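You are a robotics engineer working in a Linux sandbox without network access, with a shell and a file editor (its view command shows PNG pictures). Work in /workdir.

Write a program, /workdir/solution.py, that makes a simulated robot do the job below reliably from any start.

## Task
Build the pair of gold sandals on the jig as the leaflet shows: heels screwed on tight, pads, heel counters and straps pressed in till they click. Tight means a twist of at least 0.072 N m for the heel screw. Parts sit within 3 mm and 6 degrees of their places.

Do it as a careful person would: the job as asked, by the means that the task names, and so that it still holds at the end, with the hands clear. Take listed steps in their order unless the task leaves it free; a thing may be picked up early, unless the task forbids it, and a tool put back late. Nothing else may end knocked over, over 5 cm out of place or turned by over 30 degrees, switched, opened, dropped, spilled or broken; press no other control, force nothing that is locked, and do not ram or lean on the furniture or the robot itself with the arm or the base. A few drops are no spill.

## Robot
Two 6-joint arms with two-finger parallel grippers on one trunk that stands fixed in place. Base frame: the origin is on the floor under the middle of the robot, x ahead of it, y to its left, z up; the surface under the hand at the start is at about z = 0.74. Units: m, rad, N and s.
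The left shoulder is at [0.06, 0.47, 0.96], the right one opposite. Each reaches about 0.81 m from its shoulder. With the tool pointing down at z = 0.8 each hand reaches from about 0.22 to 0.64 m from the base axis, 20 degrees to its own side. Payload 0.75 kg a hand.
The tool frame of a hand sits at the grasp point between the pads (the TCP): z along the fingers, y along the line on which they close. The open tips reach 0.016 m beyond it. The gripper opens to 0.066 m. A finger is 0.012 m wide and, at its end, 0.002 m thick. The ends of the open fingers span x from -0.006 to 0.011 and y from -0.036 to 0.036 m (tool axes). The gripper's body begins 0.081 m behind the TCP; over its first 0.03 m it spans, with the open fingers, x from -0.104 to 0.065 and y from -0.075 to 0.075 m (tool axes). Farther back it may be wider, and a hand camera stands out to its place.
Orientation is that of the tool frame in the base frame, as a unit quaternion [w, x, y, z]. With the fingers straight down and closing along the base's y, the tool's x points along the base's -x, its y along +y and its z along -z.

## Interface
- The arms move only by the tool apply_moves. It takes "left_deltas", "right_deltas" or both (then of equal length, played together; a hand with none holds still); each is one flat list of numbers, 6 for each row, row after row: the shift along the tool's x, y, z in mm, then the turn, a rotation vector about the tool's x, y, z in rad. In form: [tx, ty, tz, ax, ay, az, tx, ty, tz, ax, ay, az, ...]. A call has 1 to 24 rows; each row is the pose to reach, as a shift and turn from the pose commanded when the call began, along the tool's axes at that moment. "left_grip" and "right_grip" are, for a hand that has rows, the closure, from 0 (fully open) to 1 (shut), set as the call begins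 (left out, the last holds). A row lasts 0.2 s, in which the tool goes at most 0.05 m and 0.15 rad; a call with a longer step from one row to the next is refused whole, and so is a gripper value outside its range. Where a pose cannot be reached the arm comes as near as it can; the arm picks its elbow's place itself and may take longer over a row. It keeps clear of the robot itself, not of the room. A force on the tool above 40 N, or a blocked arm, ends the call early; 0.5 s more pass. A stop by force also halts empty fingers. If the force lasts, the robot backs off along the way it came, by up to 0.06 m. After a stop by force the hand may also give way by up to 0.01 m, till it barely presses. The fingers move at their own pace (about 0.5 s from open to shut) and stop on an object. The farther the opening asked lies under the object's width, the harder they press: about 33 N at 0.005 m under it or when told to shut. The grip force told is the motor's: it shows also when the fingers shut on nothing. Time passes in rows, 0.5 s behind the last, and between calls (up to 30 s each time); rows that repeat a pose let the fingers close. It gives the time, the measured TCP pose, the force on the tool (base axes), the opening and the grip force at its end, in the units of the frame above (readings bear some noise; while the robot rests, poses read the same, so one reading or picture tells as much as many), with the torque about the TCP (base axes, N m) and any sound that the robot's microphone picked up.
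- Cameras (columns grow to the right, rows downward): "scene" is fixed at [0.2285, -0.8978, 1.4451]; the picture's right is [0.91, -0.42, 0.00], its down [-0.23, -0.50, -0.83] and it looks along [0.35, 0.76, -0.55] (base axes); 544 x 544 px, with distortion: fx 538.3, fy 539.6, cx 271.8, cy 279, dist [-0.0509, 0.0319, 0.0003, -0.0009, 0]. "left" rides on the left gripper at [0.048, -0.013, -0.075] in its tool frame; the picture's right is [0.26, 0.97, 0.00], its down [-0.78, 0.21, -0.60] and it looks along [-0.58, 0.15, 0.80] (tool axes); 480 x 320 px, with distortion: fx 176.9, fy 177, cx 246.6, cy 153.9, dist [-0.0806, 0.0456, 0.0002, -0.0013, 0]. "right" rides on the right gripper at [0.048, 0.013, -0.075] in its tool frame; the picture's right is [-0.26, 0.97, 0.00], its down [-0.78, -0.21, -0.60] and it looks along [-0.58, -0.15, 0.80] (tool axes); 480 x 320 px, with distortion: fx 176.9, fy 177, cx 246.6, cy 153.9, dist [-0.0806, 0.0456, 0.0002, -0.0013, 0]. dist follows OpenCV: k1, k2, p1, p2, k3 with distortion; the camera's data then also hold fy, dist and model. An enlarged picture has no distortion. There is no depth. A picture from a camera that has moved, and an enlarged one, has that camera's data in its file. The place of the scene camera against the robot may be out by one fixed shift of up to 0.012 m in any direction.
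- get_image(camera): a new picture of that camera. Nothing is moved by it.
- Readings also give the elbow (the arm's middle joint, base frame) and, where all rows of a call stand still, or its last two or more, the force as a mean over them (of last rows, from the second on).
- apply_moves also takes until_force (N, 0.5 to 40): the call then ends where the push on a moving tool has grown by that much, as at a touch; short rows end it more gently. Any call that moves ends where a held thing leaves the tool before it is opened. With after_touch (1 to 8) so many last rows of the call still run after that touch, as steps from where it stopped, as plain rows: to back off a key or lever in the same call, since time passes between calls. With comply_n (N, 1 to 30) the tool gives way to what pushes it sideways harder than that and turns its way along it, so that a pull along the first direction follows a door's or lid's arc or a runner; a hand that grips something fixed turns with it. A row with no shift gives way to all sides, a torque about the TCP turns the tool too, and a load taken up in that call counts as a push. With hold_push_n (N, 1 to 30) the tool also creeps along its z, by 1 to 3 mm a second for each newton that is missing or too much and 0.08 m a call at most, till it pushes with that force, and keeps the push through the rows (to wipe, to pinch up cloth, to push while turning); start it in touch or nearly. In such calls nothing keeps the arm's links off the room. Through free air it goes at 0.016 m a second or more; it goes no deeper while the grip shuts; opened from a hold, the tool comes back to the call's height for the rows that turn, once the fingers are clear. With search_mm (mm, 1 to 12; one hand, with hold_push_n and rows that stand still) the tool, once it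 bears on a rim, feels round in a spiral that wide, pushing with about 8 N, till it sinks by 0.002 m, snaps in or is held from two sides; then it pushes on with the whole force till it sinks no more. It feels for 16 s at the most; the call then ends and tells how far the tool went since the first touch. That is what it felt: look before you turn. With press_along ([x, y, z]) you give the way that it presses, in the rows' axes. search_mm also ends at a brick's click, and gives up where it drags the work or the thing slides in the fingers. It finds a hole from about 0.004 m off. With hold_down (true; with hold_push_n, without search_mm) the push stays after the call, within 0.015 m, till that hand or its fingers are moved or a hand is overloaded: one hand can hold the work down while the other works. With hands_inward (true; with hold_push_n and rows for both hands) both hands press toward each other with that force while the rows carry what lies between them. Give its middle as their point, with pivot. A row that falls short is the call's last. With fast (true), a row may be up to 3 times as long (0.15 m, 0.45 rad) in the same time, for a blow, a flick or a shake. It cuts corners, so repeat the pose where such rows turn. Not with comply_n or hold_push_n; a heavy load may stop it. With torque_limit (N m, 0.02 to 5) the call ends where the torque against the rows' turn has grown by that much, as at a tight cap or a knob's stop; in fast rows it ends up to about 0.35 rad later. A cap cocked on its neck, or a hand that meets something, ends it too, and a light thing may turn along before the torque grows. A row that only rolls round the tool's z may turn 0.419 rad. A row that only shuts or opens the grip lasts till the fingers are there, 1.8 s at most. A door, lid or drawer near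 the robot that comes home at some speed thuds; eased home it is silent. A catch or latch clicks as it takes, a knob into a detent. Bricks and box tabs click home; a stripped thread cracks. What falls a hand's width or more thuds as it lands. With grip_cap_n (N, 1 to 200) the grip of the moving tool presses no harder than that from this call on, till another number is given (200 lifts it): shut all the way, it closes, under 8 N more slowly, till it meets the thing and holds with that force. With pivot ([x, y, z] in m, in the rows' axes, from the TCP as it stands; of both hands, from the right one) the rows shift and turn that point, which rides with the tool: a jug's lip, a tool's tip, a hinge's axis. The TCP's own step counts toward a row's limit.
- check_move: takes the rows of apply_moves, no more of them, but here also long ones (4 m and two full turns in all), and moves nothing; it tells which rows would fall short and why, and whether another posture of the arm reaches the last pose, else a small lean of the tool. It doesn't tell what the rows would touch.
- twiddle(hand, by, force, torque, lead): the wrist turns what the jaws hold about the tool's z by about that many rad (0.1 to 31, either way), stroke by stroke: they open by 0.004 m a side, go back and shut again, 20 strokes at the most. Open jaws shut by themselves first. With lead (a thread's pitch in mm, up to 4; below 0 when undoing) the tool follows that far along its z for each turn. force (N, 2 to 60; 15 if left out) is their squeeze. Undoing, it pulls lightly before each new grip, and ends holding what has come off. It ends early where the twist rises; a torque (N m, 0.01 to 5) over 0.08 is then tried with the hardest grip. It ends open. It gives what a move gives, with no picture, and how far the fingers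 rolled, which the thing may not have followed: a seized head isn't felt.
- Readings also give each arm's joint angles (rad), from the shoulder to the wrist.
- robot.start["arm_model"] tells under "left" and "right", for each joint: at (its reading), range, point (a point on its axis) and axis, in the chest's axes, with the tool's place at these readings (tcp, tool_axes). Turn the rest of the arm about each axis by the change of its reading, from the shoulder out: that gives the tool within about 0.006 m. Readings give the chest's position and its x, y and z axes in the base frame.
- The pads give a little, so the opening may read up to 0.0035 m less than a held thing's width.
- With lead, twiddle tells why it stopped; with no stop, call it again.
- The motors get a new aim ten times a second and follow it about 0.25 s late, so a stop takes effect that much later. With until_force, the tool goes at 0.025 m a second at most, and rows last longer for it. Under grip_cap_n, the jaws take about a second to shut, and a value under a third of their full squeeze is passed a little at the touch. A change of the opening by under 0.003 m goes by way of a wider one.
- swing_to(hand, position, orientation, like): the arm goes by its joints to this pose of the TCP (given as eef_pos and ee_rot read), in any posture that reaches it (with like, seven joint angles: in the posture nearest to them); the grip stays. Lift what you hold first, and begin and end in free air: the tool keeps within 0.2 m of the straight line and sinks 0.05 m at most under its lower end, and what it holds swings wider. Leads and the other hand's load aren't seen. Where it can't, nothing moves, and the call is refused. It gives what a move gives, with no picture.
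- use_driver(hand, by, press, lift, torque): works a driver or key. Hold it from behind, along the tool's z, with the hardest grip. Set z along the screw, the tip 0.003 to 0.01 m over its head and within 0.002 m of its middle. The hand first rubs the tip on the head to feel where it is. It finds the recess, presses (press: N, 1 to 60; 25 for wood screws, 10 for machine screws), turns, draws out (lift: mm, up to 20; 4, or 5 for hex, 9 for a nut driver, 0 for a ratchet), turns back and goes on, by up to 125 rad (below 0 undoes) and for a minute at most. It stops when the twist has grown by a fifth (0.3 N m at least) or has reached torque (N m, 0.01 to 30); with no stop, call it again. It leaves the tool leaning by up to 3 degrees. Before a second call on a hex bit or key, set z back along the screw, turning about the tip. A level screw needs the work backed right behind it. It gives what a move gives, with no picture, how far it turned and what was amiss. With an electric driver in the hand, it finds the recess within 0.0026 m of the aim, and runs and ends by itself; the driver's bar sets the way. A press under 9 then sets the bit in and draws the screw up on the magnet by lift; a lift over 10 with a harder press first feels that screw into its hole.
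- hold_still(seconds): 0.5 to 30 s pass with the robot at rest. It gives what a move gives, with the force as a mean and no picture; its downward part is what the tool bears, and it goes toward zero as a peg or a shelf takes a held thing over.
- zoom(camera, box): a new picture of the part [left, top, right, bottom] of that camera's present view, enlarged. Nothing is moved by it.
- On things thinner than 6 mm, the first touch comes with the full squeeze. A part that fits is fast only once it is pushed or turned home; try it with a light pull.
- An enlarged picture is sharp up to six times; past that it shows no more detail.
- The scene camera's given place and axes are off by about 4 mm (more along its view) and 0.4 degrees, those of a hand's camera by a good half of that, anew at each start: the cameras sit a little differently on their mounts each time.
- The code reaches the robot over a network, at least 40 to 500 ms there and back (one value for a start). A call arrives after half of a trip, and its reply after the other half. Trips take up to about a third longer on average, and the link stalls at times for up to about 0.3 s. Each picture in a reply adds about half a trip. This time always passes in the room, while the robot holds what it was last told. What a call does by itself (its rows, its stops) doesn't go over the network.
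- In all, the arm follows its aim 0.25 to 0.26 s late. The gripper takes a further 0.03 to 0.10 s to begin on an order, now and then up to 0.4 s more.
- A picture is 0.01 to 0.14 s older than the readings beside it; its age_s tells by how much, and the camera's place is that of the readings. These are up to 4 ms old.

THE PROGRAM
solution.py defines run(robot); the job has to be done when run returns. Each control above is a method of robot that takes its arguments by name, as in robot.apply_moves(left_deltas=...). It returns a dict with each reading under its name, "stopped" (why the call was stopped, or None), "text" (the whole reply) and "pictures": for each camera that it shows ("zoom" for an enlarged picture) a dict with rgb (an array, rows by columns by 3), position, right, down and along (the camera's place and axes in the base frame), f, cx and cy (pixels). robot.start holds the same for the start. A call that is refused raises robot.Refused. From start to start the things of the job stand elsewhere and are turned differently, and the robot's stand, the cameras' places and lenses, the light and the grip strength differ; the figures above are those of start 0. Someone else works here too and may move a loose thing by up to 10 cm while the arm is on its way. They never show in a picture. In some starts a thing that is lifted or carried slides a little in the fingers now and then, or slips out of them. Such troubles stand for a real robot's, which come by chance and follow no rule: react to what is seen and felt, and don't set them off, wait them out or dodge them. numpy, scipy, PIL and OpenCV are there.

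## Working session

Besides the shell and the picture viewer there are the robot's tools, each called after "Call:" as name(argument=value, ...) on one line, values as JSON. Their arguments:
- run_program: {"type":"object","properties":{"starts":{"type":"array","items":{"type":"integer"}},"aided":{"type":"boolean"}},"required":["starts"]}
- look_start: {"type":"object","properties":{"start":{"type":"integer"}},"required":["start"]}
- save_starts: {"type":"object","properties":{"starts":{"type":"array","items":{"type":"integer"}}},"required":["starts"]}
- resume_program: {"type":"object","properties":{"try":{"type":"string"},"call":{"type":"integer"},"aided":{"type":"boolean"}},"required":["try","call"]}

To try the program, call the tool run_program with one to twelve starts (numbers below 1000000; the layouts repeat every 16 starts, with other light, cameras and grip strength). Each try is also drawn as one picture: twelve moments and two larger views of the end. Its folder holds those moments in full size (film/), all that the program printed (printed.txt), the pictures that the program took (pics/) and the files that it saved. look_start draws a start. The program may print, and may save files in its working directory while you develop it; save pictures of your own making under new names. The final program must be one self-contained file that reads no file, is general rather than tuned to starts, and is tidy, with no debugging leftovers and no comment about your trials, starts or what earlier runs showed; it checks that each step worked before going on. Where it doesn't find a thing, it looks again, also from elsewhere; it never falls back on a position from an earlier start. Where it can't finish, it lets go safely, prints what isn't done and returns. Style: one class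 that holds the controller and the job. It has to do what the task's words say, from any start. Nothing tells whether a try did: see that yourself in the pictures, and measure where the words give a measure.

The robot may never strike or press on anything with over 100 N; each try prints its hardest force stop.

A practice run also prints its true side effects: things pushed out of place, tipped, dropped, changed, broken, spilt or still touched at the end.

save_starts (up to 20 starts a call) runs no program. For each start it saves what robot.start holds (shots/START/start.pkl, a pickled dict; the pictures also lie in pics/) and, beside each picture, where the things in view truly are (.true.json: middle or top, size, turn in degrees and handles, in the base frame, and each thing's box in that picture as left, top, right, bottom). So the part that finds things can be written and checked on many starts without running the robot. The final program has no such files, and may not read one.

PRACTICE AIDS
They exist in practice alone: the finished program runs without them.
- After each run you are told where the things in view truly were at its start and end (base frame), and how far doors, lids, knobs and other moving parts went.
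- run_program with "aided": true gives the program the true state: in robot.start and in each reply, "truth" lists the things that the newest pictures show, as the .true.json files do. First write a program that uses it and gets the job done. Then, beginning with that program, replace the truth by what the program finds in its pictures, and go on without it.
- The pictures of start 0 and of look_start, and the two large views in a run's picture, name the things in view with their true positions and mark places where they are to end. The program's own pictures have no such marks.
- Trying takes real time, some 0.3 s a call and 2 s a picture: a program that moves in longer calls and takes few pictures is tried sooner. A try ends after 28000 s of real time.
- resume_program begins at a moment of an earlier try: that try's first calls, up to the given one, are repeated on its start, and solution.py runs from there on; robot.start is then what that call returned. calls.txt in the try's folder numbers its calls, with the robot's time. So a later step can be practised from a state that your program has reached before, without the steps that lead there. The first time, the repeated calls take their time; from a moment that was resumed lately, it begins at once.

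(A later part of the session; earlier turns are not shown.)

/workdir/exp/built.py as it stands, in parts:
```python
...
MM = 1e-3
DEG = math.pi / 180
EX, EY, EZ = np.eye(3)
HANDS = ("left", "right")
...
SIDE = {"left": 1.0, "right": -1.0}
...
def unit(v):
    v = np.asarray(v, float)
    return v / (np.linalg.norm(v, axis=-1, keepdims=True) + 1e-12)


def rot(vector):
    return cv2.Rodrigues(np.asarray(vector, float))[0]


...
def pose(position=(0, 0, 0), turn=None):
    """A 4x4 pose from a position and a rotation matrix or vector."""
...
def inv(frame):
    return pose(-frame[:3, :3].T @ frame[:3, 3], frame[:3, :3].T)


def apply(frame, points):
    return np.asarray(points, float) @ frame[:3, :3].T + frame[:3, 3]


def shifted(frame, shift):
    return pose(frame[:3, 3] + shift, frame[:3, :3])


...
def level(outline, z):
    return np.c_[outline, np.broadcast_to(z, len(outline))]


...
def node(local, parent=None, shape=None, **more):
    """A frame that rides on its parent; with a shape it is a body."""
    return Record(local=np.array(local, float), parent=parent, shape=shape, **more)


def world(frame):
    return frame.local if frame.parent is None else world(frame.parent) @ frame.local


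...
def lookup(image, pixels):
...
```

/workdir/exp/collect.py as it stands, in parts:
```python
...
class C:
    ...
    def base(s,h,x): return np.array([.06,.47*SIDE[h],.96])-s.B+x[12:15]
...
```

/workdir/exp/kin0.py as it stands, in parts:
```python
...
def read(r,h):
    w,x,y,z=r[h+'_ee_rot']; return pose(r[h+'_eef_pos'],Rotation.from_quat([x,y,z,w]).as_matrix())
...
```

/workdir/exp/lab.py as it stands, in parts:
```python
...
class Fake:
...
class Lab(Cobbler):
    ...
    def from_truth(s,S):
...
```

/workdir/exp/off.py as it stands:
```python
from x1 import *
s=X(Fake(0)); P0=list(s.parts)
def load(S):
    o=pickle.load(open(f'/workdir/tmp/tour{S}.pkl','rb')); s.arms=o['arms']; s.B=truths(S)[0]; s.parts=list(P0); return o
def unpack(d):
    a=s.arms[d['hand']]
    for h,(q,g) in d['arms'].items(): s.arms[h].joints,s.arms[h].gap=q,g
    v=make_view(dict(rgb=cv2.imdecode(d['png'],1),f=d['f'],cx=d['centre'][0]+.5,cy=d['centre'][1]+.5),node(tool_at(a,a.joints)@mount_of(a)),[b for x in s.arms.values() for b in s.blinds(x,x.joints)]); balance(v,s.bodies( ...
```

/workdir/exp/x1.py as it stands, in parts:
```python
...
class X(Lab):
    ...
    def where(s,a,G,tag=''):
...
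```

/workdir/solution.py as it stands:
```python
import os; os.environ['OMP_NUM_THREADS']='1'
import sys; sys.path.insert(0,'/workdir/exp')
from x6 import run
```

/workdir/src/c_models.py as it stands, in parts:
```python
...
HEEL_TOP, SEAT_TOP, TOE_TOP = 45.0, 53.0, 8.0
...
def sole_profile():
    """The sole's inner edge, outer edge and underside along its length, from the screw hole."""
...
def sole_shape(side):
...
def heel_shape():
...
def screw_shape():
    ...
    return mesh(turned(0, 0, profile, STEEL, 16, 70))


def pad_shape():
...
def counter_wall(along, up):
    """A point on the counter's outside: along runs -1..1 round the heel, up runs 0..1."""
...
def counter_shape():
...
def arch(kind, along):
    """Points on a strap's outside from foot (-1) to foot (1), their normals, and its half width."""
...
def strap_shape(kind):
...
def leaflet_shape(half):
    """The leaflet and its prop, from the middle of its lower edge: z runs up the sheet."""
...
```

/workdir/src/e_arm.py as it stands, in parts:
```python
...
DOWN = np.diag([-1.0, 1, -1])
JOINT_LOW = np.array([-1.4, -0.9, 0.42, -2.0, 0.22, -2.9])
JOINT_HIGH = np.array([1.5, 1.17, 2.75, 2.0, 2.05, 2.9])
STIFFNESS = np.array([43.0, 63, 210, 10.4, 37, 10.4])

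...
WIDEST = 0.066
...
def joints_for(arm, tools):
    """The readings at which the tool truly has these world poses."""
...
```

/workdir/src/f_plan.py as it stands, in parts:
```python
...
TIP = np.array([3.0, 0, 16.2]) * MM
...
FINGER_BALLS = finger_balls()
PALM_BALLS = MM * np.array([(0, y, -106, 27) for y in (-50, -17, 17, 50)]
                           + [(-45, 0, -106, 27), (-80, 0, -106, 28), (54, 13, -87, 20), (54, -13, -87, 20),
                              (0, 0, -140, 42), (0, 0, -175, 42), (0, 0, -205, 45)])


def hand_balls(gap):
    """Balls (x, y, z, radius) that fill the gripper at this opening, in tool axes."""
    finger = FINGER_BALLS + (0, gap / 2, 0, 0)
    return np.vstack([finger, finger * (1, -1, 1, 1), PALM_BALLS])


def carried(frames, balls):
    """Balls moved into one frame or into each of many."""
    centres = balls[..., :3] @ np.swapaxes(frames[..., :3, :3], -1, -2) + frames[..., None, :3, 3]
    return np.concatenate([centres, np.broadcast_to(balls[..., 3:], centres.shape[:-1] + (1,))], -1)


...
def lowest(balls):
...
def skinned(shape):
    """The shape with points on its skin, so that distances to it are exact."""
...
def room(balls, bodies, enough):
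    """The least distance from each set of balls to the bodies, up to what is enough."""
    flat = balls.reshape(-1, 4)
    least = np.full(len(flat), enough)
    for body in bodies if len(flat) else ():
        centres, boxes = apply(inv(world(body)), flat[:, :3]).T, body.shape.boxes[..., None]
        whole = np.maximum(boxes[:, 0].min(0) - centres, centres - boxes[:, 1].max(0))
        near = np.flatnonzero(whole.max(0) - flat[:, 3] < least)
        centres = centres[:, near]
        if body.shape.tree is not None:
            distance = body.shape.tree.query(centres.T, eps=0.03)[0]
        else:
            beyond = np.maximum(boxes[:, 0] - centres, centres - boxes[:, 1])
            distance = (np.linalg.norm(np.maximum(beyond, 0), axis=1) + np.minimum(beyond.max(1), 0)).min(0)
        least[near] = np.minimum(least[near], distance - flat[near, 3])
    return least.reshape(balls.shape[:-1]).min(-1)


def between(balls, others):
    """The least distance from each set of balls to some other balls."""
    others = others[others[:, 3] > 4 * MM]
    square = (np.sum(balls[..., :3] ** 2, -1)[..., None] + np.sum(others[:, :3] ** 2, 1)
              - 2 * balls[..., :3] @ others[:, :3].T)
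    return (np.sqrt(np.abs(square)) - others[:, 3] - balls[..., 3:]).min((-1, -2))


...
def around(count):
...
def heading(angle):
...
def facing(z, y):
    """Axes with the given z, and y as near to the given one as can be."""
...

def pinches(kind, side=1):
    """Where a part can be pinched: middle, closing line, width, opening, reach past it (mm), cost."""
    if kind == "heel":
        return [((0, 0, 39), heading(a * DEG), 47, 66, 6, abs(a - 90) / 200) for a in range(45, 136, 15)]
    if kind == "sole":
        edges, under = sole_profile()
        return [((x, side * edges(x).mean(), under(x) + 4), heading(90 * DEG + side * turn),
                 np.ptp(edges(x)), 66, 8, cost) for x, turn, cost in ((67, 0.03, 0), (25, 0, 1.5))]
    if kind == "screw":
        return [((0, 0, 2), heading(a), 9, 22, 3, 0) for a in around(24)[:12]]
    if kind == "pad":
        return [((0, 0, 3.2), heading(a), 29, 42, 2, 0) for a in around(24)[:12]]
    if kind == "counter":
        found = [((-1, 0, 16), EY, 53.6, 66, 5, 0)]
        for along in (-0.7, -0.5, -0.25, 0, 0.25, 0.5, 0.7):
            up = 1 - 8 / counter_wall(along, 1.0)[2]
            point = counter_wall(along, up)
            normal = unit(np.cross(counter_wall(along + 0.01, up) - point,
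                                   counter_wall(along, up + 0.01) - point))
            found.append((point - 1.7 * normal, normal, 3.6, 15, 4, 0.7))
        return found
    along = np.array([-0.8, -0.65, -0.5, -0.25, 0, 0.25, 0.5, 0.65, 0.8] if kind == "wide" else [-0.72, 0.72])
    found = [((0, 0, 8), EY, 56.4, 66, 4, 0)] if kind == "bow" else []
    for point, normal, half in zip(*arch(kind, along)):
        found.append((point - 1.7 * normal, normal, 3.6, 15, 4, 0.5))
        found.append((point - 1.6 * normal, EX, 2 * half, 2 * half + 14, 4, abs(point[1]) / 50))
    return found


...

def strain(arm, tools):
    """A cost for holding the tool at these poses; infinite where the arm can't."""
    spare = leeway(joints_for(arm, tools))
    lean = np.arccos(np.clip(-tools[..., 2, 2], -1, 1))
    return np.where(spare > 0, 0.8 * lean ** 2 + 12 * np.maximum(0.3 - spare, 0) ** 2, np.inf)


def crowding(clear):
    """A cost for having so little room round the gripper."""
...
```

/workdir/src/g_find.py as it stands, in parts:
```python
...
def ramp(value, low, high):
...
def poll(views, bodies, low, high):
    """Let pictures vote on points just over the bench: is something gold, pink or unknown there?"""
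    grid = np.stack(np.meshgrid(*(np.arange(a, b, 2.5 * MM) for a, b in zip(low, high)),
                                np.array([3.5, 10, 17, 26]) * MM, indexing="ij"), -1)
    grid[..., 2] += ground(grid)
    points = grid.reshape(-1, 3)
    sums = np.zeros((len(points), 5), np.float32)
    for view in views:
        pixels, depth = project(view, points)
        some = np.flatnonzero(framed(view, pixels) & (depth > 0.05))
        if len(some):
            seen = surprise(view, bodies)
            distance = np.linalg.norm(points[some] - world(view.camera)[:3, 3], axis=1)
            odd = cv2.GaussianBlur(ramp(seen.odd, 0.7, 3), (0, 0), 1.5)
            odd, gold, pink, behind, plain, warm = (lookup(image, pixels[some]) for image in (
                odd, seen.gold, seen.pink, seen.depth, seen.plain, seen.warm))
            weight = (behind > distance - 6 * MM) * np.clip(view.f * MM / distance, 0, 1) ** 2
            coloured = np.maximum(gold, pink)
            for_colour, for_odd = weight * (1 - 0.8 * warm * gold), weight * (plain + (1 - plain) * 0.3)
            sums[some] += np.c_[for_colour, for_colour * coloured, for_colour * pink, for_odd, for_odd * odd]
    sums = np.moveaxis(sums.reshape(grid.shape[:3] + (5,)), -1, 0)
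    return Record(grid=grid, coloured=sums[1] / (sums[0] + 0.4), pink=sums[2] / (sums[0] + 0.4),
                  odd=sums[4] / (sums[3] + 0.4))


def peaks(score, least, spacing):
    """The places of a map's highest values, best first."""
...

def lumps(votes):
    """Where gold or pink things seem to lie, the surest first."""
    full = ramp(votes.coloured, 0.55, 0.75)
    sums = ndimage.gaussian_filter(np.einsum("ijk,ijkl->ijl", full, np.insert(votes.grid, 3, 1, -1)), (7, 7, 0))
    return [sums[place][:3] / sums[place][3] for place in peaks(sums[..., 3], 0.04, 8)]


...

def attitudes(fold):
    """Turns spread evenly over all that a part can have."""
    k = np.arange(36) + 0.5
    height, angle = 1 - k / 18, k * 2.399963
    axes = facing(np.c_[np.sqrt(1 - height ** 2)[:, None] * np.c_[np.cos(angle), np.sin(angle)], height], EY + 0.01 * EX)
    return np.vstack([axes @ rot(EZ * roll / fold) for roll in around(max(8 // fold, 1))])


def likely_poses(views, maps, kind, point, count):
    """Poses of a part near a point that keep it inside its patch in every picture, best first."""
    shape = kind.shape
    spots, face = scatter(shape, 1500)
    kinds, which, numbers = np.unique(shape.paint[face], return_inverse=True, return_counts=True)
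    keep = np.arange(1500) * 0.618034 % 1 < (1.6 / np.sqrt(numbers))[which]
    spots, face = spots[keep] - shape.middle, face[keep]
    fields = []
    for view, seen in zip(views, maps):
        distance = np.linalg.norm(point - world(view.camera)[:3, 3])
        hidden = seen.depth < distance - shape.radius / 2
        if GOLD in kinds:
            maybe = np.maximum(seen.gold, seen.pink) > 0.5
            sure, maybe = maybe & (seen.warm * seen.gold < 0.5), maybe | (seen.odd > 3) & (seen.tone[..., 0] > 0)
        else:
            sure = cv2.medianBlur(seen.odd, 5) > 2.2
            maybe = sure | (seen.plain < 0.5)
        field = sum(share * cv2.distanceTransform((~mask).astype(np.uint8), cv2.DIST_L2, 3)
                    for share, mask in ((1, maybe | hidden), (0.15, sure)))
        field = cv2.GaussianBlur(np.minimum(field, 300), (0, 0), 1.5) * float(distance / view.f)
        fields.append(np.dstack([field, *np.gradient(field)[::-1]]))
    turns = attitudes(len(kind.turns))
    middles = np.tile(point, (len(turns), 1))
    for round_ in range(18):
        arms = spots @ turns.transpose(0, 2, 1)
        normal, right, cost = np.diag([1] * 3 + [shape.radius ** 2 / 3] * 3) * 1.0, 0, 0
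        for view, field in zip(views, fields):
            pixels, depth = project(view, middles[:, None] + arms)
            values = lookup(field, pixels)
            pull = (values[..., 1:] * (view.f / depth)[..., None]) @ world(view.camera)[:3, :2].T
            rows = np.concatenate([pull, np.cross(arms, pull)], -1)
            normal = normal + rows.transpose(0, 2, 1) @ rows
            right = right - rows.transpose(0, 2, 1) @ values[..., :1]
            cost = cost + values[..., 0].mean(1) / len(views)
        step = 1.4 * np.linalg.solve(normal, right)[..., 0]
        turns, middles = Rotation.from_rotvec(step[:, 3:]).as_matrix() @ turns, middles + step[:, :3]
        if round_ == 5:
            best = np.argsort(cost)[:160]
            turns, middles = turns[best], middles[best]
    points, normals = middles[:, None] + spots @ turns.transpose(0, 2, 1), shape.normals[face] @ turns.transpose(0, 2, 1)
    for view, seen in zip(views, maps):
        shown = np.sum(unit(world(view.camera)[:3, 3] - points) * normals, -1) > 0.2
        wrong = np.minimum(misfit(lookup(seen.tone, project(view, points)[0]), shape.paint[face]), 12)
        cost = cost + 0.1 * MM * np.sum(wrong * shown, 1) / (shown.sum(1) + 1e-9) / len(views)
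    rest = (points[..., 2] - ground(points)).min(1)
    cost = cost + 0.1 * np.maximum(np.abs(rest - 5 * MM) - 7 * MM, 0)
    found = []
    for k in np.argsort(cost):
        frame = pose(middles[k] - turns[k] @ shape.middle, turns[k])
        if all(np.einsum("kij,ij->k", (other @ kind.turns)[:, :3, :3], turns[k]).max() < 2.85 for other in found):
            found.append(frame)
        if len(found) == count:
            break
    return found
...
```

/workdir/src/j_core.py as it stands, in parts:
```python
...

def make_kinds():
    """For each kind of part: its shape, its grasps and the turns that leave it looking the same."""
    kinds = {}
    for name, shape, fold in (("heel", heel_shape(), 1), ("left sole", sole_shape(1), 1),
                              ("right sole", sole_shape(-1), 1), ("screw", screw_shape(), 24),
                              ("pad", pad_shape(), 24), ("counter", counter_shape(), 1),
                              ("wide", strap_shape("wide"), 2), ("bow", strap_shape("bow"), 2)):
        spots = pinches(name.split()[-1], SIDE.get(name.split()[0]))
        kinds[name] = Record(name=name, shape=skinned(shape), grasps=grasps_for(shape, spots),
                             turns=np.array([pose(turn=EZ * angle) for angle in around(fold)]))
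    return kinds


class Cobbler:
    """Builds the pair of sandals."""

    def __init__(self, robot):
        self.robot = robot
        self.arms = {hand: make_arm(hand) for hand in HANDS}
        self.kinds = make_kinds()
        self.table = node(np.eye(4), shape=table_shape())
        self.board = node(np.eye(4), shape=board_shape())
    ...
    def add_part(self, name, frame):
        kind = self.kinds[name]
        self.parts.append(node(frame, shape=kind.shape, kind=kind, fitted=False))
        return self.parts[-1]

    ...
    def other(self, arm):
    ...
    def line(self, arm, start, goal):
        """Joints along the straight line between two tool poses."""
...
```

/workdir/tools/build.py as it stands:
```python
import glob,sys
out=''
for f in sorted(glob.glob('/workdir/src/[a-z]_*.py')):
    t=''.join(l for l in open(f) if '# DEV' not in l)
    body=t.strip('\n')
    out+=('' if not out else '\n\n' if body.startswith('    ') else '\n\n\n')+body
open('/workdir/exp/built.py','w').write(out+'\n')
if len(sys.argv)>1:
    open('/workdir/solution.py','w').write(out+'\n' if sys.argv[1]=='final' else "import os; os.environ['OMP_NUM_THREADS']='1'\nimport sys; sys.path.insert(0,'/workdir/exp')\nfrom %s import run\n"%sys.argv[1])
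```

View /workdir/tmp/a22.png

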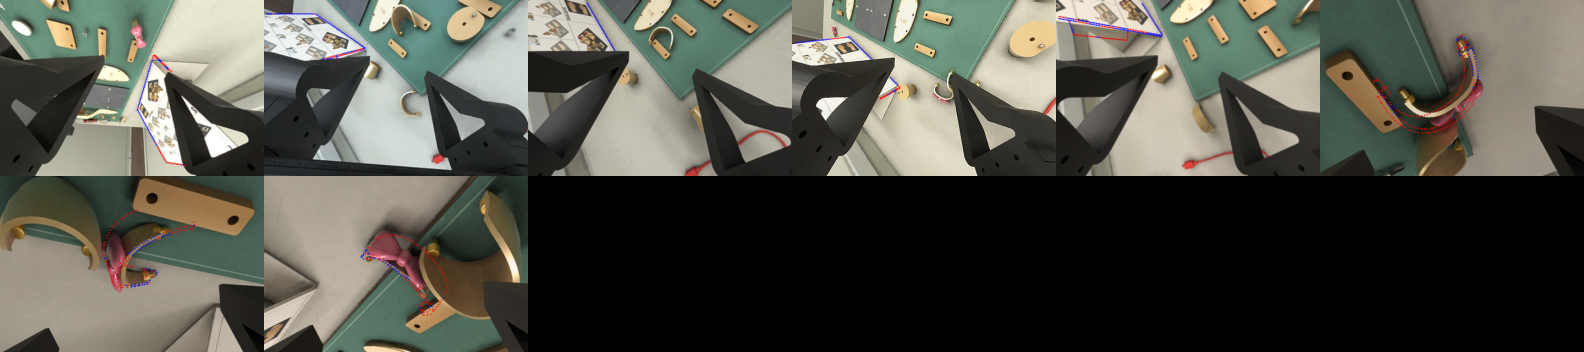

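```bash
cd /workdir
python - <<'E'
p='src/g_find.py'; t=open(p).read()
old=t[t.index("        field = sum(share * cv2.distanceTransform"):t.index("    for round_ in range(18):")]
new='''        both = []
        for patch, core in ((maybe, sure), (seen.pink > 0.5, seen.pink > 0.5)):
            field = sum(share * cv2.distanceTransform((~mask).astype(np.uint8), cv2.DIST_L2, 3).clip(0, 300)
                        for share, mask in ((1, patch | hidden), (0.15, core)))
            field = cv2.GaussianBlur(field, (0, 0), 1.5) * float(distance / view.f)
            both.append(np.dstack([field, *np.gradient(field)[::-1]]))
        fields.append(both)
    turns = attitudes(len(kind.turns))
    middles = point + np.random.default_rng(0).normal(0, shape.radius / 7, (len(turns), 3))
    pink = shape.paint[face] == PINK
'''
t=t.replace(old,new).replace("""            values = lookup(field, pixels)
""","""            values = np.where(pink[:, None], lookup(field[1], pixels), lookup(field[0], pixels))
""")
t=t.replace("""    return Record(grid=grid, coloured=sums[1] / (sums[0] + 0.4), pink=sums[2] / (sums[0] + 0.4),
                  odd=sums[4] / (sums[3] + 0.4))
""","""    return Record(grid=grid, coloured=sums[1] / (sums[0] + 0.4), odd=sums[3] / (sums[2] + 0.4))
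""").replace("for_colour * coloured, for_colour * pink, ","for_colour * coloured, ").replace("(len(points), 5)","(len(points), 4)").replace("+ (5,))","+ (4,))")
t=t.replace('''def lumps(votes):
    """Where gold or pink things seem to lie, the surest first."""
    full = ramp(votes.coloured, 0.55, 0.75)
''','''def lumps(votes, bodies):
    """Where gold or pink things other than these seem to lie, the surest first."""
    full = ramp(votes.coloured, 0.55, 0.75)
    for body in bodies:
        points = apply(inv(world(body)), votes.grid[full > 0])
        if body.shape.tree is None:
            boxes = body.shape.boxes[:, None]
            outside = np.maximum(boxes[..., 0, :] - points, points - boxes[..., 1, :]).max(2).min(0) - 3 * MM
        else:
            outside = (level(points, 1) @ ConvexHull(body.shape.points).equations.T).max(1) - 7 * MM
        full[full > 0] *= outside > 0
''').replace("peaks(sums[..., 3], 0.04, 8)","peaks(sums[..., 3], 0.06, 8)")
t=t.replace("    cost = cost + 0.1 * np.maximum(np.abs(rest - 5 * MM) - 7 * MM, 0)","    cost = cost + 0.1 * np.maximum(np.abs(rest - 5 * MM) - 7 * MM, 0) * (point[2] < 0.05)")
open(p,'w').write(t)

p='src/f_plan.py'; t=open(p).read()
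old=t[t.index("def pinches("):t.index("def strain(")]
new='''def pinch(middle, line, width, opening, past, cost=0.0, aside=(0,)):
    """Fingers closing along a line on a spot of a part (mm). They reach past the spot by so much,
    which may lie aside of their middle."""
    return [Record(middle=np.array(middle) * MM, line=line, width=width * MM, cost=cost + 0.2 * abs(shift),
                   opening=min(opening * MM, WIDEST), spot=TIP + np.array([shift, 0, -past]) * MM)
            for shift in aside]


def skewed(middle, line, axis, width, depth, spare, past, cost, angles):
    """Pinches across a width that are turned about an axis, so that they hold by its corners."""
    found = []
    for angle in sorted({sign * a * DEG for a in angles for sign in (1, -1)}):
        span = width * math.cos(angle) + depth * abs(math.sin(angle))
        found += pinch(middle, rot(axis * angle) @ line, span, span + spare, past, cost + 2 * abs(angle))
    return found


def pinches(kind, side=1):
    """All the ways in which a kind of part can be pinched."""
    found = []
    if kind == "heel":
        for angle, (z, radius, cost) in itertools.product(around(16)[:8], ((39, 23.4, 0), (8, 18, 0.3))):
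            width = radius * (1 + math.cos(max(0.558 - min(angle, math.pi - angle), 0)))
            found += pinch(z * EZ - heading(angle) * (radius - width / 2) * np.sign(math.cos(angle)),
                           heading(angle), width, width + 20, 6, cost + 0.4 * abs(math.cos(angle)))
    elif kind == "sole":
        edges, under = sole_profile()
        for x, turn, cost in ((67, 0.03, 0), (45, 0.1, 1), (25, 0, 1.5)):
            found += skewed((x, side * edges(x).mean(), under(x) + 4), heading(90 * DEG + side * turn), EZ,
                            np.ptp(edges(x)), 30, 20, 8, cost, (0, 10, 20))
    elif kind == "screw":
        for angle in around(24)[:12]:
            found += pinch(2 * EZ, heading(angle), 9, 22, 3) + pinch(2 * EZ, heading(angle), 9, 20, 2, 0.2, (-2.7, 2.7))
    elif kind == "pad":
        for angle in around(24)[:12]:
            found += pinch(3.2 * EZ, heading(angle), 29, 42, 2) + pinch(3.2 * EZ, heading(angle), 29, 42, 1.5, 0, (-4, 4))
    elif kind == "counter":
        found += pinch((-1, 0, 16), EY, 53.6, 66, 5)
        for angle in (-0.2, 0.2):
            found += pinch((-1, 0, 14), heading(90 * DEG + angle), 54.2, 66, 5, 0.3)
        for along in (-0.7, -0.5, -0.25, 0, 0.25, 0.5, 0.7):
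            up = 1 - 8 / counter_wall(along, 1.0)[2]
            point = counter_wall(along, up)
            normal = unit(np.cross(counter_wall(along + 0.01, up) - point, counter_wall(along, up + 0.01) - point))
            found += pinch(point - 1.7 * normal, normal, 3.6, 15, 4, 0.7)
    else:
        if kind == "bow":
            found += skewed(8 * EZ, EY, EZ, 56.4, 9, 20, 4, 0, (0, 10))
        along = [-0.85, -0.72, 0.72, 0.85] if kind == "bow" else [-0.8, -0.65, -0.5, -0.25, 0, 0.25, 0.5, 0.65, 0.8]
        for point, normal, half in zip(*arch(kind, np.array(along))):
            found += pinch(point - 1.7 * normal, normal, 3.6, 15, 4, 0.5)
            found += skewed(point - 1.6 * normal, EX, np.cross(normal, EX), 2 * half, 3.2, 14, 4,
                            abs(point[1]) / 50, (0, 16, 26, 36) if abs(point[1]) > 24 else (0,))
    return found


def holds(tools, widths, openings, costs):
    """A set of grasps: tool poses in the part's axes."""
    return np.rec.fromarrays([tools, widths, openings, costs], dtype=[
        ("tool", float, (4, 4)), ("width", float), ("opening", float), ("cost", float)])


def hands_on(grasps, gaps, back=0.0):
    """The gripper's balls for each grasp, in the part's axes."""
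    return carried(grasps.tool @ pose(-back * EZ), hand_balls(gaps))


def grasps_for(shape, ways):
    """All grasps of a part that its own shape leaves room for."""
    part, found = [node(np.eye(4), shape=shape)], []
    for way in ways:
        first = unit(np.cross(way.line, EZ if abs(way.line[2]) < 0.9 else EY))
        axes = [facing(rot(way.line * angle) @ first, sign * way.line) for angle in around(32) for sign in (1, -1)]
        grasps = holds([pose(way.middle - turn @ way.spot, turn) for turn in axes],
                       *np.outer((way.width, way.opening, way.cost), np.ones(len(axes))))
        grasps = grasps[room(hands_on(grasps, grasps.width + 2 * MM), part, MM) > 0.2 * MM]
        for back in (0, 0.01, 0.02, 0.035):
            grasps = grasps[room(hands_on(grasps, grasps.opening, back), part, 2 * MM) > 1.5 * MM]
        found.append(grasps)
    return np.concatenate(found).view(np.recarray)


'''
t=t.replace(old,new)
old=t[t.index("def hand_balls("):t.index("def carried(")]
t=t.replace(old,'''SHUT_BALLS = np.vstack([FINGER_BALLS, FINGER_BALLS * (1, -1, 1, 1), PALM_BALLS])
PARTING = np.outer(np.repeat([0.5, -0.5, 0], [len(FINGER_BALLS)] * 2 + [len(PALM_BALLS)]), (0, 1, 0, 0))


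def hand_balls(gap):
    """Balls (x, y, z, radius) that fill the gripper at an opening, or at each of many, in tool axes."""
    return SHUT_BALLS + np.multiply.outer(gap, PARTING)


''').replace("(0, 0, -205, 45)])\n\n\nSHUT","(0, 0, -205, 45)])\nSHUT")
t=t.replace('''def between(balls, others):
    """The least distance from each set of balls to some other balls."""
    others = others[others[:, 3] > 4 * MM]''','''def between(balls, others, smallest=4 * MM):
    """The least distance from each set of balls to some other balls."""
    others = others[others[:, 3] > smallest]''')
t=t.replace("    return least.reshape(balls.shape[:-1]).min(-1)","    return least.reshape(balls.shape[:-1]).min(-1, initial=enough)")
t+='''

def effort(arm, grasps, frames, bodies):
    """For each pose of a part and each grasp, the cost of having the hand on it there."""
    tools = frames[:, None] @ grasps.tool
    cost = np.max([strain(arm, t) for t in (tools, tools @ pose(-0.04 * EZ), pose(0.02 * EZ) @ tools)], 0)
    cost += 0.08 * np.abs(joints_for(arm, tools)[..., 5])
    for row, frame in zip(cost, frames):
        able = np.flatnonzero(row < np.inf)
        for some in np.array_split(able, len(able) // 200 + 1):
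            balls = [carried(frame, hands_on(grasps[some], grasps.opening[some], back)) for back in (0, 0.015, 0.04)]
            row[some] += crowding(np.min([room(b + (0, 0, 0, 0.15) * b, bodies, 6 * MM) for b in balls], 0))
    return cost


def meeting(giver, given, taker, taken, bodies):
    """The best pose of a part for passing it from one hand's grasp to the other's, and its cost."""
    if given.tool[0, :3, 2] @ taken.tool[0, :3, 2] > 0.3:
        return np.inf, None
    hands = [hands_on(grasp, grasp.opening)[0] * (1, 1, 1, 1.4) for grasp in (given, taken)]
    clear = between(*hands, 0)
    if clear < HAND_TO_HAND:
        return np.inf, None
    middle = (giver.base[1, 3] + taker.base[1, 3]) / 2
    places = np.array(list(itertools.product((-0.08, 0.02), middle + np.array([-0.1, 0, 0.1]), (0.14, 0.19))))
    frames = np.tile(ALL_TURNS, (len(places), 1, 1))
    frames[:, :3, 3] = np.repeat(places, len(ALL_TURNS), 0)
    cost = 3 * frames[:, 2, 3] + 2 * max(1 - clear / (3 * HAND_TO_HAND), 0)
    for arm, grasp in ((giver, given), (taker, taken)):
        tools = frames @ grasp.tool[0]
        cost = cost + 0.3 * np.maximum(strain(arm, tools), strain(arm, tools @ pose(-0.05 * EZ)))
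        frames, cost = frames[cost < np.inf], cost[cost < np.inf]
    for k in np.argsort(cost)[:12]:
        balls = carried(frames[k], np.vstack(hands))
        if lowest(balls) > 0.06 and room(balls, bodies, 0.02) > 0.01:
            return cost[k], frames[k]
    return np.inf, None
'''
g=open('src/g_find.py').read(); att=g[g.index("def attitudes("):g.index("def likely_poses(")]; open('src/g_find.py','w').write(g.replace(att,''))
t=t.replace("def pinch(middle",att+"ALL_TURNS = np.array([pose(turn=turn) for turn in attitudes(1)])\nHAND_TO_HAND = 8 * MM\n\n\ndef pinch(middle",1)
open(p,'w').write(t)
p='src/e_arm.py'; t=open(p).read()
t=t.replace("[43.0, 63, 210, 10.4, 37, 10.4]","[43.0, 265, 227, 10.4, 37, 10.4]"); open(p,'w').write(t)
E
cat > src/l_job.py <<'E'

    # ------------------------------------------------------------ planning

    def goal_costs(self, arm, part, grasps, goal):
        """For each grasp, the cost of putting the part in with it, and the part's best pose for that."""
        frames = shifted(goal, part.kind.proud * EZ) @ part.kind.turns
        if len(frames) > 2:
            best = np.argmin(strain(arm, frames[:, None] @ grasps.tool)
                             + 0.08 * np.abs(joints_for(arm, frames[:, None] @ grasps.tool)[..., 5]), 0)
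            turned = holds(part.kind.turns[best] @ grasps.tool, grasps.width, grasps.opening, grasps.cost)
            cost = effort(arm, turned, frames[:1], self.bodies(part))[0]
        else:
            cost = effort(arm, grasps, frames, self.bodies(part))
            best, cost = cost.argmin(0), cost.min(0)
        return cost + grasps.cost, goal @ part.kind.turns[best]

    def plan(self, part, goal):
        """The cheapest run of grasps, passed from hand to hand, that takes a part to its goal.

        Gives its cost and, for each grasp, the arm, the grasp and where the part is when taken.
        """
        grasps, bodies, holder = part.kind.grasps, self.bodies(part), self.holder(part)
        ends = {hand: self.goal_costs(arm, part, grasps, goal)[0] for hand, arm in self.arms.items()}
        best, starts = (np.inf, []), []
        if holder is not None:
            grasp = self.present_grasp(holder)
            starts.append((0, [(holder, grasp, None)]))
            best = (self.goal_costs(holder, part, grasp, goal)[0][0] - 2, starts[0][1])
        for arm in self.arms.values() if holder is None else ():
            cost = effort(arm, grasps, world(part)[None], bodies)[0]
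            for tool in part.missed:
                cost += 1.5 * (np.abs(grasps.tool - tool) * (1, 1, 1, 30)).max((1, 2)).__lt__(0.35)
            k = np.argmin(cost + ends[arm.hand])
            if cost[k] + ends[arm.hand][k] < best[0]:
                best = (cost[k] + ends[arm.hand][k], [(arm, grasps[[k]], world(part))])
            starts += [(cost[k] + grasps.cost[k], [(arm, grasps[[k]], world(part))])
                       for k in assorted(grasps, cost + grasps.cost, 12)]
        for last in (False, True):
            onward = []
            for cost, run in sorted(starts, key=lambda start: start[0])[:40]:
                giver, given, _ = run[-1]
                taker, cost = self.other(giver), cost + PASS_COST
                facing_it = np.where(grasps.tool[:, :3, 2] @ given.tool[0, :3, 2] < 0.2, 0, np.inf)
                for k in assorted(grasps, ends[taker.hand] + facing_it, 12):
                    if cost + ends[taker.hand][k] + 1 < best[0]:
                        more, frame = meeting(giver, given, taker, grasps[[k]], bodies)
                        if cost + more + ends[taker.hand][k] < best[0]:
                            best = (cost + more + ends[taker.hand][k], run + [(taker, grasps[[k]], frame)])
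                if not last and cost + PASS_COST + 2 + ends[giver.hand].min() < best[0]:
                    final = grasps.tool[np.argmin(ends[giver.hand]), :3, 2]
                    opposed = np.maximum(grasps.tool[:, :3, 2] @ final, grasps.tool[:, :3, 2] @ given.tool[0, :3, 2])
                    for k in assorted(grasps, grasps.cost + facing_it + 3 * np.maximum(opposed, -0.5), 12):
                        more, frame = meeting(giver, given, taker, grasps[[k]], bodies)
                        if frame is not None:
                            onward.append((cost + more + grasps.cost[k], run + [(taker, grasps[[k]], frame)]))
            starts = onward
        return best

    def holder(self, part):
        return next((arm for arm in self.arms.values() if arm.held is part), None)

    def present_grasp(self, arm):
        return holds([inv(arm.held.local)], [arm.gap], [min(arm.gap + 8 * MM, WIDEST)], [0.0])
E
python - <<'E'
p='/workdir/src/f_plan.py'; t=open(p).read()
t=t.replace("def meeting(",'''def assorted(grasps, cost, count):
    """The numbers of the cheapest grasps that are unlike each other."""
    cost, found = cost.copy(), []
    while len(found) < count and cost.min() < np.inf:
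        found.append(np.argmin(cost))
        cost[alike(grasps, grasps.tool[found[-1]])] = np.inf
    return found


def alike(grasps, tool):
    return (np.abs(grasps.tool - tool) * (1, 1, 1, 25)).max((1, 2)) < 0.35


def meeting(''').replace("HAND_TO_HAND = 8 * MM\n","HAND_TO_HAND = 8 * MM\nPASS_COST = 2.0\n")
open(p,'w').write(t)
p='/workdir/src/l_job.py'; t=open(p).read()
t=t.replace("1.5 * (np.abs(grasps.tool - tool) * (1, 1, 1, 30)).max((1, 2)).__lt__(0.35)","1.5 * alike(grasps, tool)"); open(p,'w').write(t)
p='/workdir/src/j_core.py'; t=open(p).read()
old=t[t.index("def make_kinds"):t.index("class Cobbler")]
t=t.replace(old,'''def make_kind(name, shape, fold, seat, lead, entry, proud=0.0, side=1):
    """A kind of part, with its grasps and the turns that leave it looking the same.

    In mm: its seat on the shoe, the point of it that goes in first, how far above the seat that
    point enters, and how far above the seat the part is let go.
    """
    return Record(name=name, shape=skinned(shape), grasps=grasps_for(shape, pinches(name.split()[-1], side)),
                  turns=np.array([pose(turn=EZ * angle) for angle in around(fold)]),
                  seat=pose(np.array(seat) * MM), lead=np.array(lead) * MM, entry=entry * MM, proud=proud * MM)


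def make_kinds():
    kinds = [make_kind("heel", heel_shape(), 1, (0, 0, 0), (0, 0, 0), 5.8),
             make_kind("screw", screw_shape(), 24, (0, 0, SEAT_TOP), (0, 0, -15), 15, 5.5),
             make_kind("pad", pad_shape(), 24, (0, 0, SEAT_TOP + 0.6), (0, 0, 0), 3.5),
             make_kind("counter", counter_shape(), 1, (0, 0, SEAT_TOP), (7, 0, -6), 6.4),
             make_kind("wide", strap_shape("wide"), 2, (124, 0, 8.3), (0, 0, -6), 6.4),
             make_kind("bow", strap_shape("bow"), 2, (168, 0, TOE_TOP), (0, 0, -6), 6.4)]
    kinds += [make_kind(hand + " sole", sole_shape(SIDE[hand]), 1, (0, 0, 0), (14, 0, HEEL_TOP), 5, 0, SIDE[hand])
              for hand in HANDS]
    return {kind.name: kind for kind in kinds}


''').replace("kind=kind, fitted=False))","kind=kind, fitted=False, missed=[]))")
open(p,'w').write(t)
E
python tools/build.py; cd exp; cat > dry.py <<'E'
from lab import *
t=time.time(); s=Lab(Fake(0)); print('%.1f'%(time.time()-t),{n:len(k.grasps) for n,k in s.kinds.items()})
for S in map(int,sys.argv[1:]):
    P,F=pickle.load(open(f'/workdir/tmp/parts{S}.pkl','rb')); s.from_truth(S); s.parts=[]; s.leaflet.local=F; s.leaflet.shape=leaflet_shape(220); t=time.time(); o=[]
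    for n,f in P: s.add_part(n,f)
    for n in('heel','sole','screw','pad','counter','wide','bow'):
        for side in HANDS:
            name=side+' sole' if n=='sole' else n; c=[p for p in s.parts if p.kind.name==name and not p.fitted]
            if not c: continue
            p=max(c,key=lambda p:world(p)[1,3]); G=pose((-.076,.055*SIDE[side],.017))@p.kind.seat; cost,run=s.plan(p,G)
            o.append('%s%s %.1f '%(n[:2],side[0].upper(),cost)+'>'.join('%s%.0f'%(a.hand[0],g.width[0]*1e3) for a,g,f in run)+('/t%.0f'%(np.arccos(-run[-1][1].tool[0,2,2])/DEG) if run else '')); p.local=G; p.fitted=True
            if cost<1.8: o.pop()
    print(S%16,'%.0fs'%(time.time()-t),' | '.join(o),flush=True)
E
python dry.py 16 17 18 19 20 21 & python dry.py 22 24 25 26 27; wait
```

```text
3.5 {'heel': 926, 'screw': 2304, 'pad': 2304, 'counter': 263, 'wide': 2014, 'bow': 1194, 'left sole': 418, 'right sole': 413}
0 14s wiL 1.9 l19/t24 | boL inf  | boR inf 
3.4 {'heel': 926, 'screw': 2304, 'pad': 2304, 'counter': 263, 'wide': 2014, 'bow': 1194, 'left sole': 418, 'right sole': 413}
6 23s coL 2.2 l54/t34 | coR 4.1 r54>l4/t4
1 21s heR 7.7 l43>r47>l43/t23 | boL inf 
8 15s heR inf  | wiL 6.0 l4>r21/t45 | boL 2.9 l11/t45 | boR inf 
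9 18s heL 2.4 l47/t23 | heR 10.2 l47>r47>l47/t34 | coL 2.7 l4/t45 | wiL 4.6 l4>r21/t34
2 22s heL 2.0 l47/t23 | coR inf  | boL 5.9 l10>r11/t34
3 16s heR 8.3 l43>r47>l43/t34 | boL inf 
10 23s coL 3.1 l54/t34 | wiL 5.1 l4>r21/t11 | boL inf 
4 20s heR 1.9 l47/t45 | soL 2.2 l54/t23 | wiL 2.6 l21/t45
11 16s heR 4.9 l46>r47/t0 | boL inf 
5 13s heL 8.4 l46>r47>l43/t34 | heR inf  | soL 3.6 l57/t45 | scR inf  | paL 2.3 l29/t34 | coL 2.1 l54/t34 | coR inf  | wiL 6.6 l19>r19/t35 | boL inf 
```

```bash
cd /workdir/exp; python - <<'E'
t=open('dry.py').read()
t=t.replace("            o.append('%s%s %.1f '","""            if cost>7:
                g=p.kind.grasps; f=lambda c:'%d/%.1f/w%.0f/t%.0f'%((c<99).sum(),c.min(),g.width[c.argmin()]*1e3,np.arccos(-g.tool[c.argmin(),2,2])/DEG) if c.min()<99 else '-'
                print('   ',S%16,n,side,(world(p)[:3,3]*1e3).round(),world(p)[:3,2],[(h[0],f(effort(a,g,world(p)[None],s.bodies(p))[0]),f(s.goal_costs(a,p,g,G)[0]),int((strain(a,(G@p.kind.turns[:2])[:,None]@g.tool)<99).sum())) for h,a in s.arms.items()])
            o.append('%s%s %.1f '""")
open('dry.py','w').write(t)
E
python dry.py 16 17 18 19 | grep '^ ' & python dry.py 21 24 25 26| grep '^ '; wait
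```

```text
    5 heel left [ 95. 471.  -1.] [-0.01 -0.    1.  ] [('l', '85/0.0/w47/t11', '26/0.6/w47/t34', 56), ('r', '-', '89/0.1/w47/t11', 148)]
    5 heel right [-107.  348.    8.] [0. 0. 1.] [('l', '136/0.0/w46/t0', '-', 0), ('r', '-', '115/0.1/w47/t0', 210)]
    5 screw right [ 39. 398.  23.] [-0. -0.  1.] [('l', '434/0.0/w9/t0', '48/2.7/w9/t56', 44), ('r', '-', '744/0.2/w9/t0', 1418)]
    5 counter right [ 211. -273.   27.] [ 0.88 -0.47  0.02] [('l', '-', '-', 0), ('r', '3/1.2/w54/t124', '97/0.1/w54/t0', 110)]
    5 bow left [-92. 442.   6.] [0. 0. 1.] [('l', '97/0.1/w57/t0', '-', 0), ('r', '-', '-', 71)]
    8 heel right [202. 250.  17.] [0.99 0.05 0.15] [('l', '-', '18/0.9/w47/t34', 47), ('r', '-', '120/0.1/w47/t0', 222)]
    8 bow right [ 170. -377.    8.] [ 0.09 -0.95  0.3 ] [('l', '-', '-', 0), ('r', '-', '60/0.6/w56/t23', 166)]
    9 heel right [241. 276.  -1.] [-0. -0.  1.] [('l', '20/0.4/w47/t34', '26/0.7/w47/t34', 58), ('r', '-', '127/0.1/w47/t0', 251)]
    10 bow left [ 244. -371.    4.] [-0.71  0.66  0.24] [('l', '-', '68/0.9/w56/t34', 168), ('r', '6/1.1/w56/t68', '52/0.8/w56/t34', 182)]
    0 bow left [170. 263.  10.] [ 0.55 -0.81  0.18] [('l', '-', '10/2.4/w11/t45', 58), ('r', '-', '2/2.4/w11/t34', 68)]
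    0 bow right [ 260. -423.    4.] [-0.67  0.7   0.25] [('l', '-', '-', 0), ('r', '-', '60/0.6/w56/t23', 166)]
    1 heel right [247. 264.  -2.] [-0.  0.  1.] [('l', '19/0.4/w46/t34', '49/0.4/w47/t23', 91), ('r', '-', '117/0.1/w47/t0', 209)]
    1 bow left [-168.  171.   13.] [0.88 0.41 0.25] [('l', '8/0.9/w56/t79', '62/0.8/w56/t34', 164), ('r', '-', '4/2.3/w11/t34', 68)]
    2 counter right [ 221. -328.   29.] [ 0.99 -0.11  0.03] [('l', '-', '9/1.3/w54/t45', 10), ('r', '20/0.2/w54/t112', '122/0.1/w54/t0', 143)]
    3 heel right [148. 496.  -2.] [-0.  0.  1.] [('l', '88/0.0/w47/t11', '18/0.9/w47/t34', 47), ('r', '-', '120/0.1/w47/t0', 222)]
    3 bow left [-179.  208.   11.] [0.6  0.76 0.26] [('l', '6/1.1/w56/t79', '10/2.4/w11/t45', 58), ('r', '-', '2/2.4/w11/t34', 68)]
```

```bash
cd /workdir; python - <<'E'
import pickle
m=pickle.load(open('shots/0/start.pkl','rb'))['arm_model']['left']
print([j['range'] for j in (m['joints'] if isinstance(m,dict) else m)])
p='src/f_plan.py'; t=open(p).read()
t=t.replace("""0.2, (-2.7, 2.7))
""","""0.2, (-2.7, 2.7))
        for angle in around(8)[:4]:
            found += pinch(-11 * EZ, heading(angle), 4.8, 14, 3, 0.5)
""")
old=t[t.index("        for along in (-0.7, -0.5"):t.index("    else:\n        if kind == \"bow\"")]
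t=t.replace(old,'''        for along, below in itertools.product((-0.9, -0.7, -0.5, -0.25, 0, 0.25, 0.5, 0.7, 0.9), (False, True)):
            up = abs(7 / counter_wall(along, 1.0)[2] - (not below))
            point = counter_wall(along, up)
            normal = unit(np.cross(counter_wall(along + 0.01, up) - point, counter_wall(along, up + 0.01) - point))
            found += pinch(point - 1.7 * normal, normal, 3.6, 15, 4, 0.7)
''')
t=t.replace("""            found += pinch(point - 1.7 * normal, normal, 3.6, 15, 4, 0.5)
""","""            found += pinch(point - 1.7 * normal, normal, 3.6, 15, 4, 0.5)
            for edge in (half - 2, 2 - half):
                found += pinch(point - 1.7 * normal + edge * EX, normal, 3.6, 12, 2, 0.9)
""")
old=t[t.index("def meeting("):t.index("    middle = (giver.base")]
t=t.replace(old,'''def jostling(given, grasps, cost):
    """Costs of grasps, raised by how near each comes to a hand that holds the part already."""
    cost = np.where(grasps.tool[:, :3, 2] @ given.tool[0, :3, 2] < 0.5, cost, np.inf)
    some = np.flatnonzero(cost < np.inf)
    there = hands_on(given, given.opening)[0] * (1, 1, 1, 1.3)
    clear = np.zeros(len(some))
    for part in np.array_split(np.arange(len(some)), len(some) // 100 + 1):
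        balls = hands_on(grasps[some[part]], grasps.opening[some[part]]) * (1, 1, 1, 1.3)
        clear[part] = between(balls[:, SPARSE].astype(np.float32), there[SPARSE].astype(np.float32), 0)
    cost[some] += np.where(clear > HAND_TO_HAND, 2 * np.maximum(1 - clear / (3 * HAND_TO_HAND), 0), np.inf)
    return cost


def meeting(giver, given, taker, taken, bodies):
    """The best pose of a part for passing it from one hand's grasp to the other's, and its cost."""
    hands = [hands_on(grasp, grasp.opening)[0] for grasp in (given, taken)]
''').replace(" + 2 * max(1 - clear / (3 * HAND_TO_HAND), 0)\n    for arm","\n    for arm")
t=t.replace("PARTING = ","SPARSE = np.flatnonzero((np.arange(len(SHUT_BALLS)) % 2 == 0) | (SHUT_BALLS[:, 3] > 15 * MM))\nPARTING = ")
open(p,'w').write(t)
p='src/l_job.py'; t=open(p).read()
old=t[t.index("                facing_it = np.where"):t.index("            starts = onward")]
t=t.replace(old,'''                finish = cost + ends[taker.hand]
                finish = jostling(given, grasps, np.where(finish + 0.6 < best[0], finish, np.inf))
                for k in assorted(grasps, finish, 6):
                    more, frame = meeting(giver, given, taker, grasps[[k]], bodies)
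                    if finish[k] + more < best[0]:
                        best = (finish[k] + more, run + [(taker, grasps[[k]], frame)])
                if last or cost + PASS_COST + 2 + ends[giver.hand].min() >= best[0]:
                    continue
                if giver.hand not in handy:
                    handy[giver.hand] = np.min([jostling(grasps[[k]], grasps, grasps.cost + ends[giver.hand][k])
                                                for k in assorted(grasps, ends[giver.hand], 12)], 0)
                middle = jostling(given, grasps, handy[giver.hand])
                for k in assorted(grasps, middle, 4):
                    more, frame = meeting(giver, given, taker, grasps[[k]], bodies)
                    if frame is not None:
                        onward.append((cost + more + middle[k] - handy[giver.hand][k] + grasps.cost[k],
                                       run + [(taker, grasps[[k]], frame)]))
''').replace("best, starts = (np.inf, []), []","best, starts, handy = (np.inf, []), [], {}").replace("cost + grasps.cost, 12)]","cost + grasps.cost, 30)]")
open(p,'w').write(t)
p='src/e_arm.py'; t=open(p).read()
t=t.replace("[-1.4, -0.9, 0.42, -2.0, 0.22, -2.9]","[-1.4, -0.9, 0.4, -2.6, 0.22, -2.95]").replace("[1.5, 1.17, 2.75, 2.0, 2.05, 2.9]","[1.5, 1.23, 2.75, 2.6, 2.05, 2.95]"); open(p,'w').write(t)
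E
python tools/build.py; cd exp; python dry.py 16 17 18 19 20 27 >/tmp/o1 & python dry.py 21 22 24 25 26; wait; cat /tmp/o1
```

```text
3.9 {'heel': 926, 'screw': 2304, 'pad': 2304, 'counter': 263, 'wide': 2014, 'bow': 1194, 'left sole': 418, 'right sole': 413}
    5 heel left [ 95. 471.  -1.] [-0.01 -0.    1.  ] [('l', '85/0.0/w47/t11', '26/0.6/w47/t34', 56), ('r', '-', '89/0.1/w47/t11', 148)]
    5 heel right [-107.  348.    8.] [0. 0. 1.] [('l', '136/0.0/w46/t0', '-', 0), ('r', '-', '115/0.1/w47/t0', 210)]
    5 screw right [ 39. 398.  23.] [-0. -0.  1.] [('l', '434/0.0/w9/t0', '48/2.7/w9/t56', 44), ('r', '-', '744/0.2/w9/t0', 1418)]
    5 counter right [ 211. -273.   27.] [ 0.88 -0.47  0.02] [('l', '-', '-', 0), ('r', '3/1.2/w54/t124', '97/0.1/w54/t0', 110)]
    5 bow left [-92. 442.   6.] [0. 0. 1.] [('l', '97/0.1/w57/t0', '-', 0), ('r', '-', '-', 71)]
5 15s heL 8.4 l46>r47>l43/t34 | heR inf  | soL 3.6 l57/t45 | scR inf  | paL 2.3 l29/t34 | coL 2.1 l54/t34 | coR inf  | wiL 6.6 l19>r19/t35 | boL inf 
6 21s coL 2.2 l54/t34 | coR 4.1 r54>l4/t4
    8 heel right [202. 250.  17.] [0.99 0.05 0.15] [('l', '-', '18/0.9/w47/t34', 47), ('r', '-', '120/0.1/w47/t0', 222)]
    8 bow right [ 170. -377.    8.] [ 0.09 -0.95  0.3 ] [('l', '-', '-', 0), ('r', '-', '60/0.6/w56/t23', 166)]
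8 12s heR inf  | wiL 6.0 l4>r21/t45 | boL 2.9 l11/t45 | boR inf 
    9 heel right [241. 276.  -1.] [-0. -0.  1.] [('l', '20/0.4/w47/t34', '26/0.7/w47/t34', 58), ('r', '-', '127/0.1/w47/t0', 251)]
9 16s heL 2.4 l47/t23 | heR 10.2 l47>r47>l47/t34 | coL 2.7 l4/t45 | wiL 4.6 l4>r21/t34
    10 bow left [ 244. -371.    4.] [-0.71  0.66  0.24] [('l', '-', '68/0.9/w56/t34', 168), ('r', '6/1.1/w56/t68', '52/0.8/w56/t34', 182)]
10 20s coL 3.1 l54/t34 | wiL 5.1 l4>r21/t11 | boL inf 
4.0 {'heel': 926, 'screw': 2304, 'pad': 2304, 'counter': 263, 'wide': 2014, 'bow': 1194, 'left sole': 418, 'right sole': 413}
    0 bow left [170. 263.  10.] [ 0.55 -0.81  0.18] [('l', '-', '10/2.4/w11/t45', 58), ('r', '-', '2/2.4/w11/t34', 68)]
    0 bow right [ 260. -423.    4.] [-0.67  0.7   0.25] [('l', '-', '-', 0), ('r', '-', '60/0.6/w56/t23', 166)]
0 16s wiL 1.9 l19/t24 | boL inf  | boR inf 
    1 heel right [247. 264.  -2.] [-0.  0.  1.] [('l', '19/0.4/w46/t34', '49/0.4/w47/t23', 91), ('r', '-', '117/0.1/w47/t0', 209)]
    1 bow left [-168.  171.   13.] [0.88 0.41 0.25] [('l', '8/0.9/w56/t79', '62/0.8/w56/t34', 164), ('r', '-', '4/2.3/w11/t34', 68)]
1 20s heR 7.7 l43>r47>l43/t23 | boL inf 
    2 counter right [ 221. -328.   29.] [ 0.99 -0.11  0.03] [('l', '-', '9/1.3/w54/t45', 10), ('r', '20/0.2/w54/t112', '122/0.1/w54/t0', 143)]
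2 16s heL 2.0 l47/t23 | coR inf  | boL 5.9 l10>r11/t34
    3 heel right [148. 496.  -2.] [-0.  0.  1.] [('l', '88/0.0/w47/t11', '18/0.9/w47/t34', 47), ('r', '-', '120/0.1/w47/t0', 222)]
    3 bow left [-179.  208.   11.] [0.6  0.76 0.26] [('l', '6/1.1/w56/t79', '10/2.4/w11/t45', 58), ('r', '-', '2/2.4/w11/t34', 68)]
3 14s heR 8.3 l43>r47>l43/t34 | boL inf 
4 16s heR 1.9 l47/t45 | soL 2.2 l54/t23 | wiL 2.6 l21/t45
    11 bow left [-180.  325.   10.] [0.94 0.02 0.33] [('l', '-', '10/2.4/w11/t45', 58), ('r', '-', '2/2.4/w11/t34', 68)]
11 15s heR 4.9 l46>r47/t0 | boL inf Traceback (most recent call last):
  File "<stdin>", line 3, in <module>
KeyError: 'joints'
```

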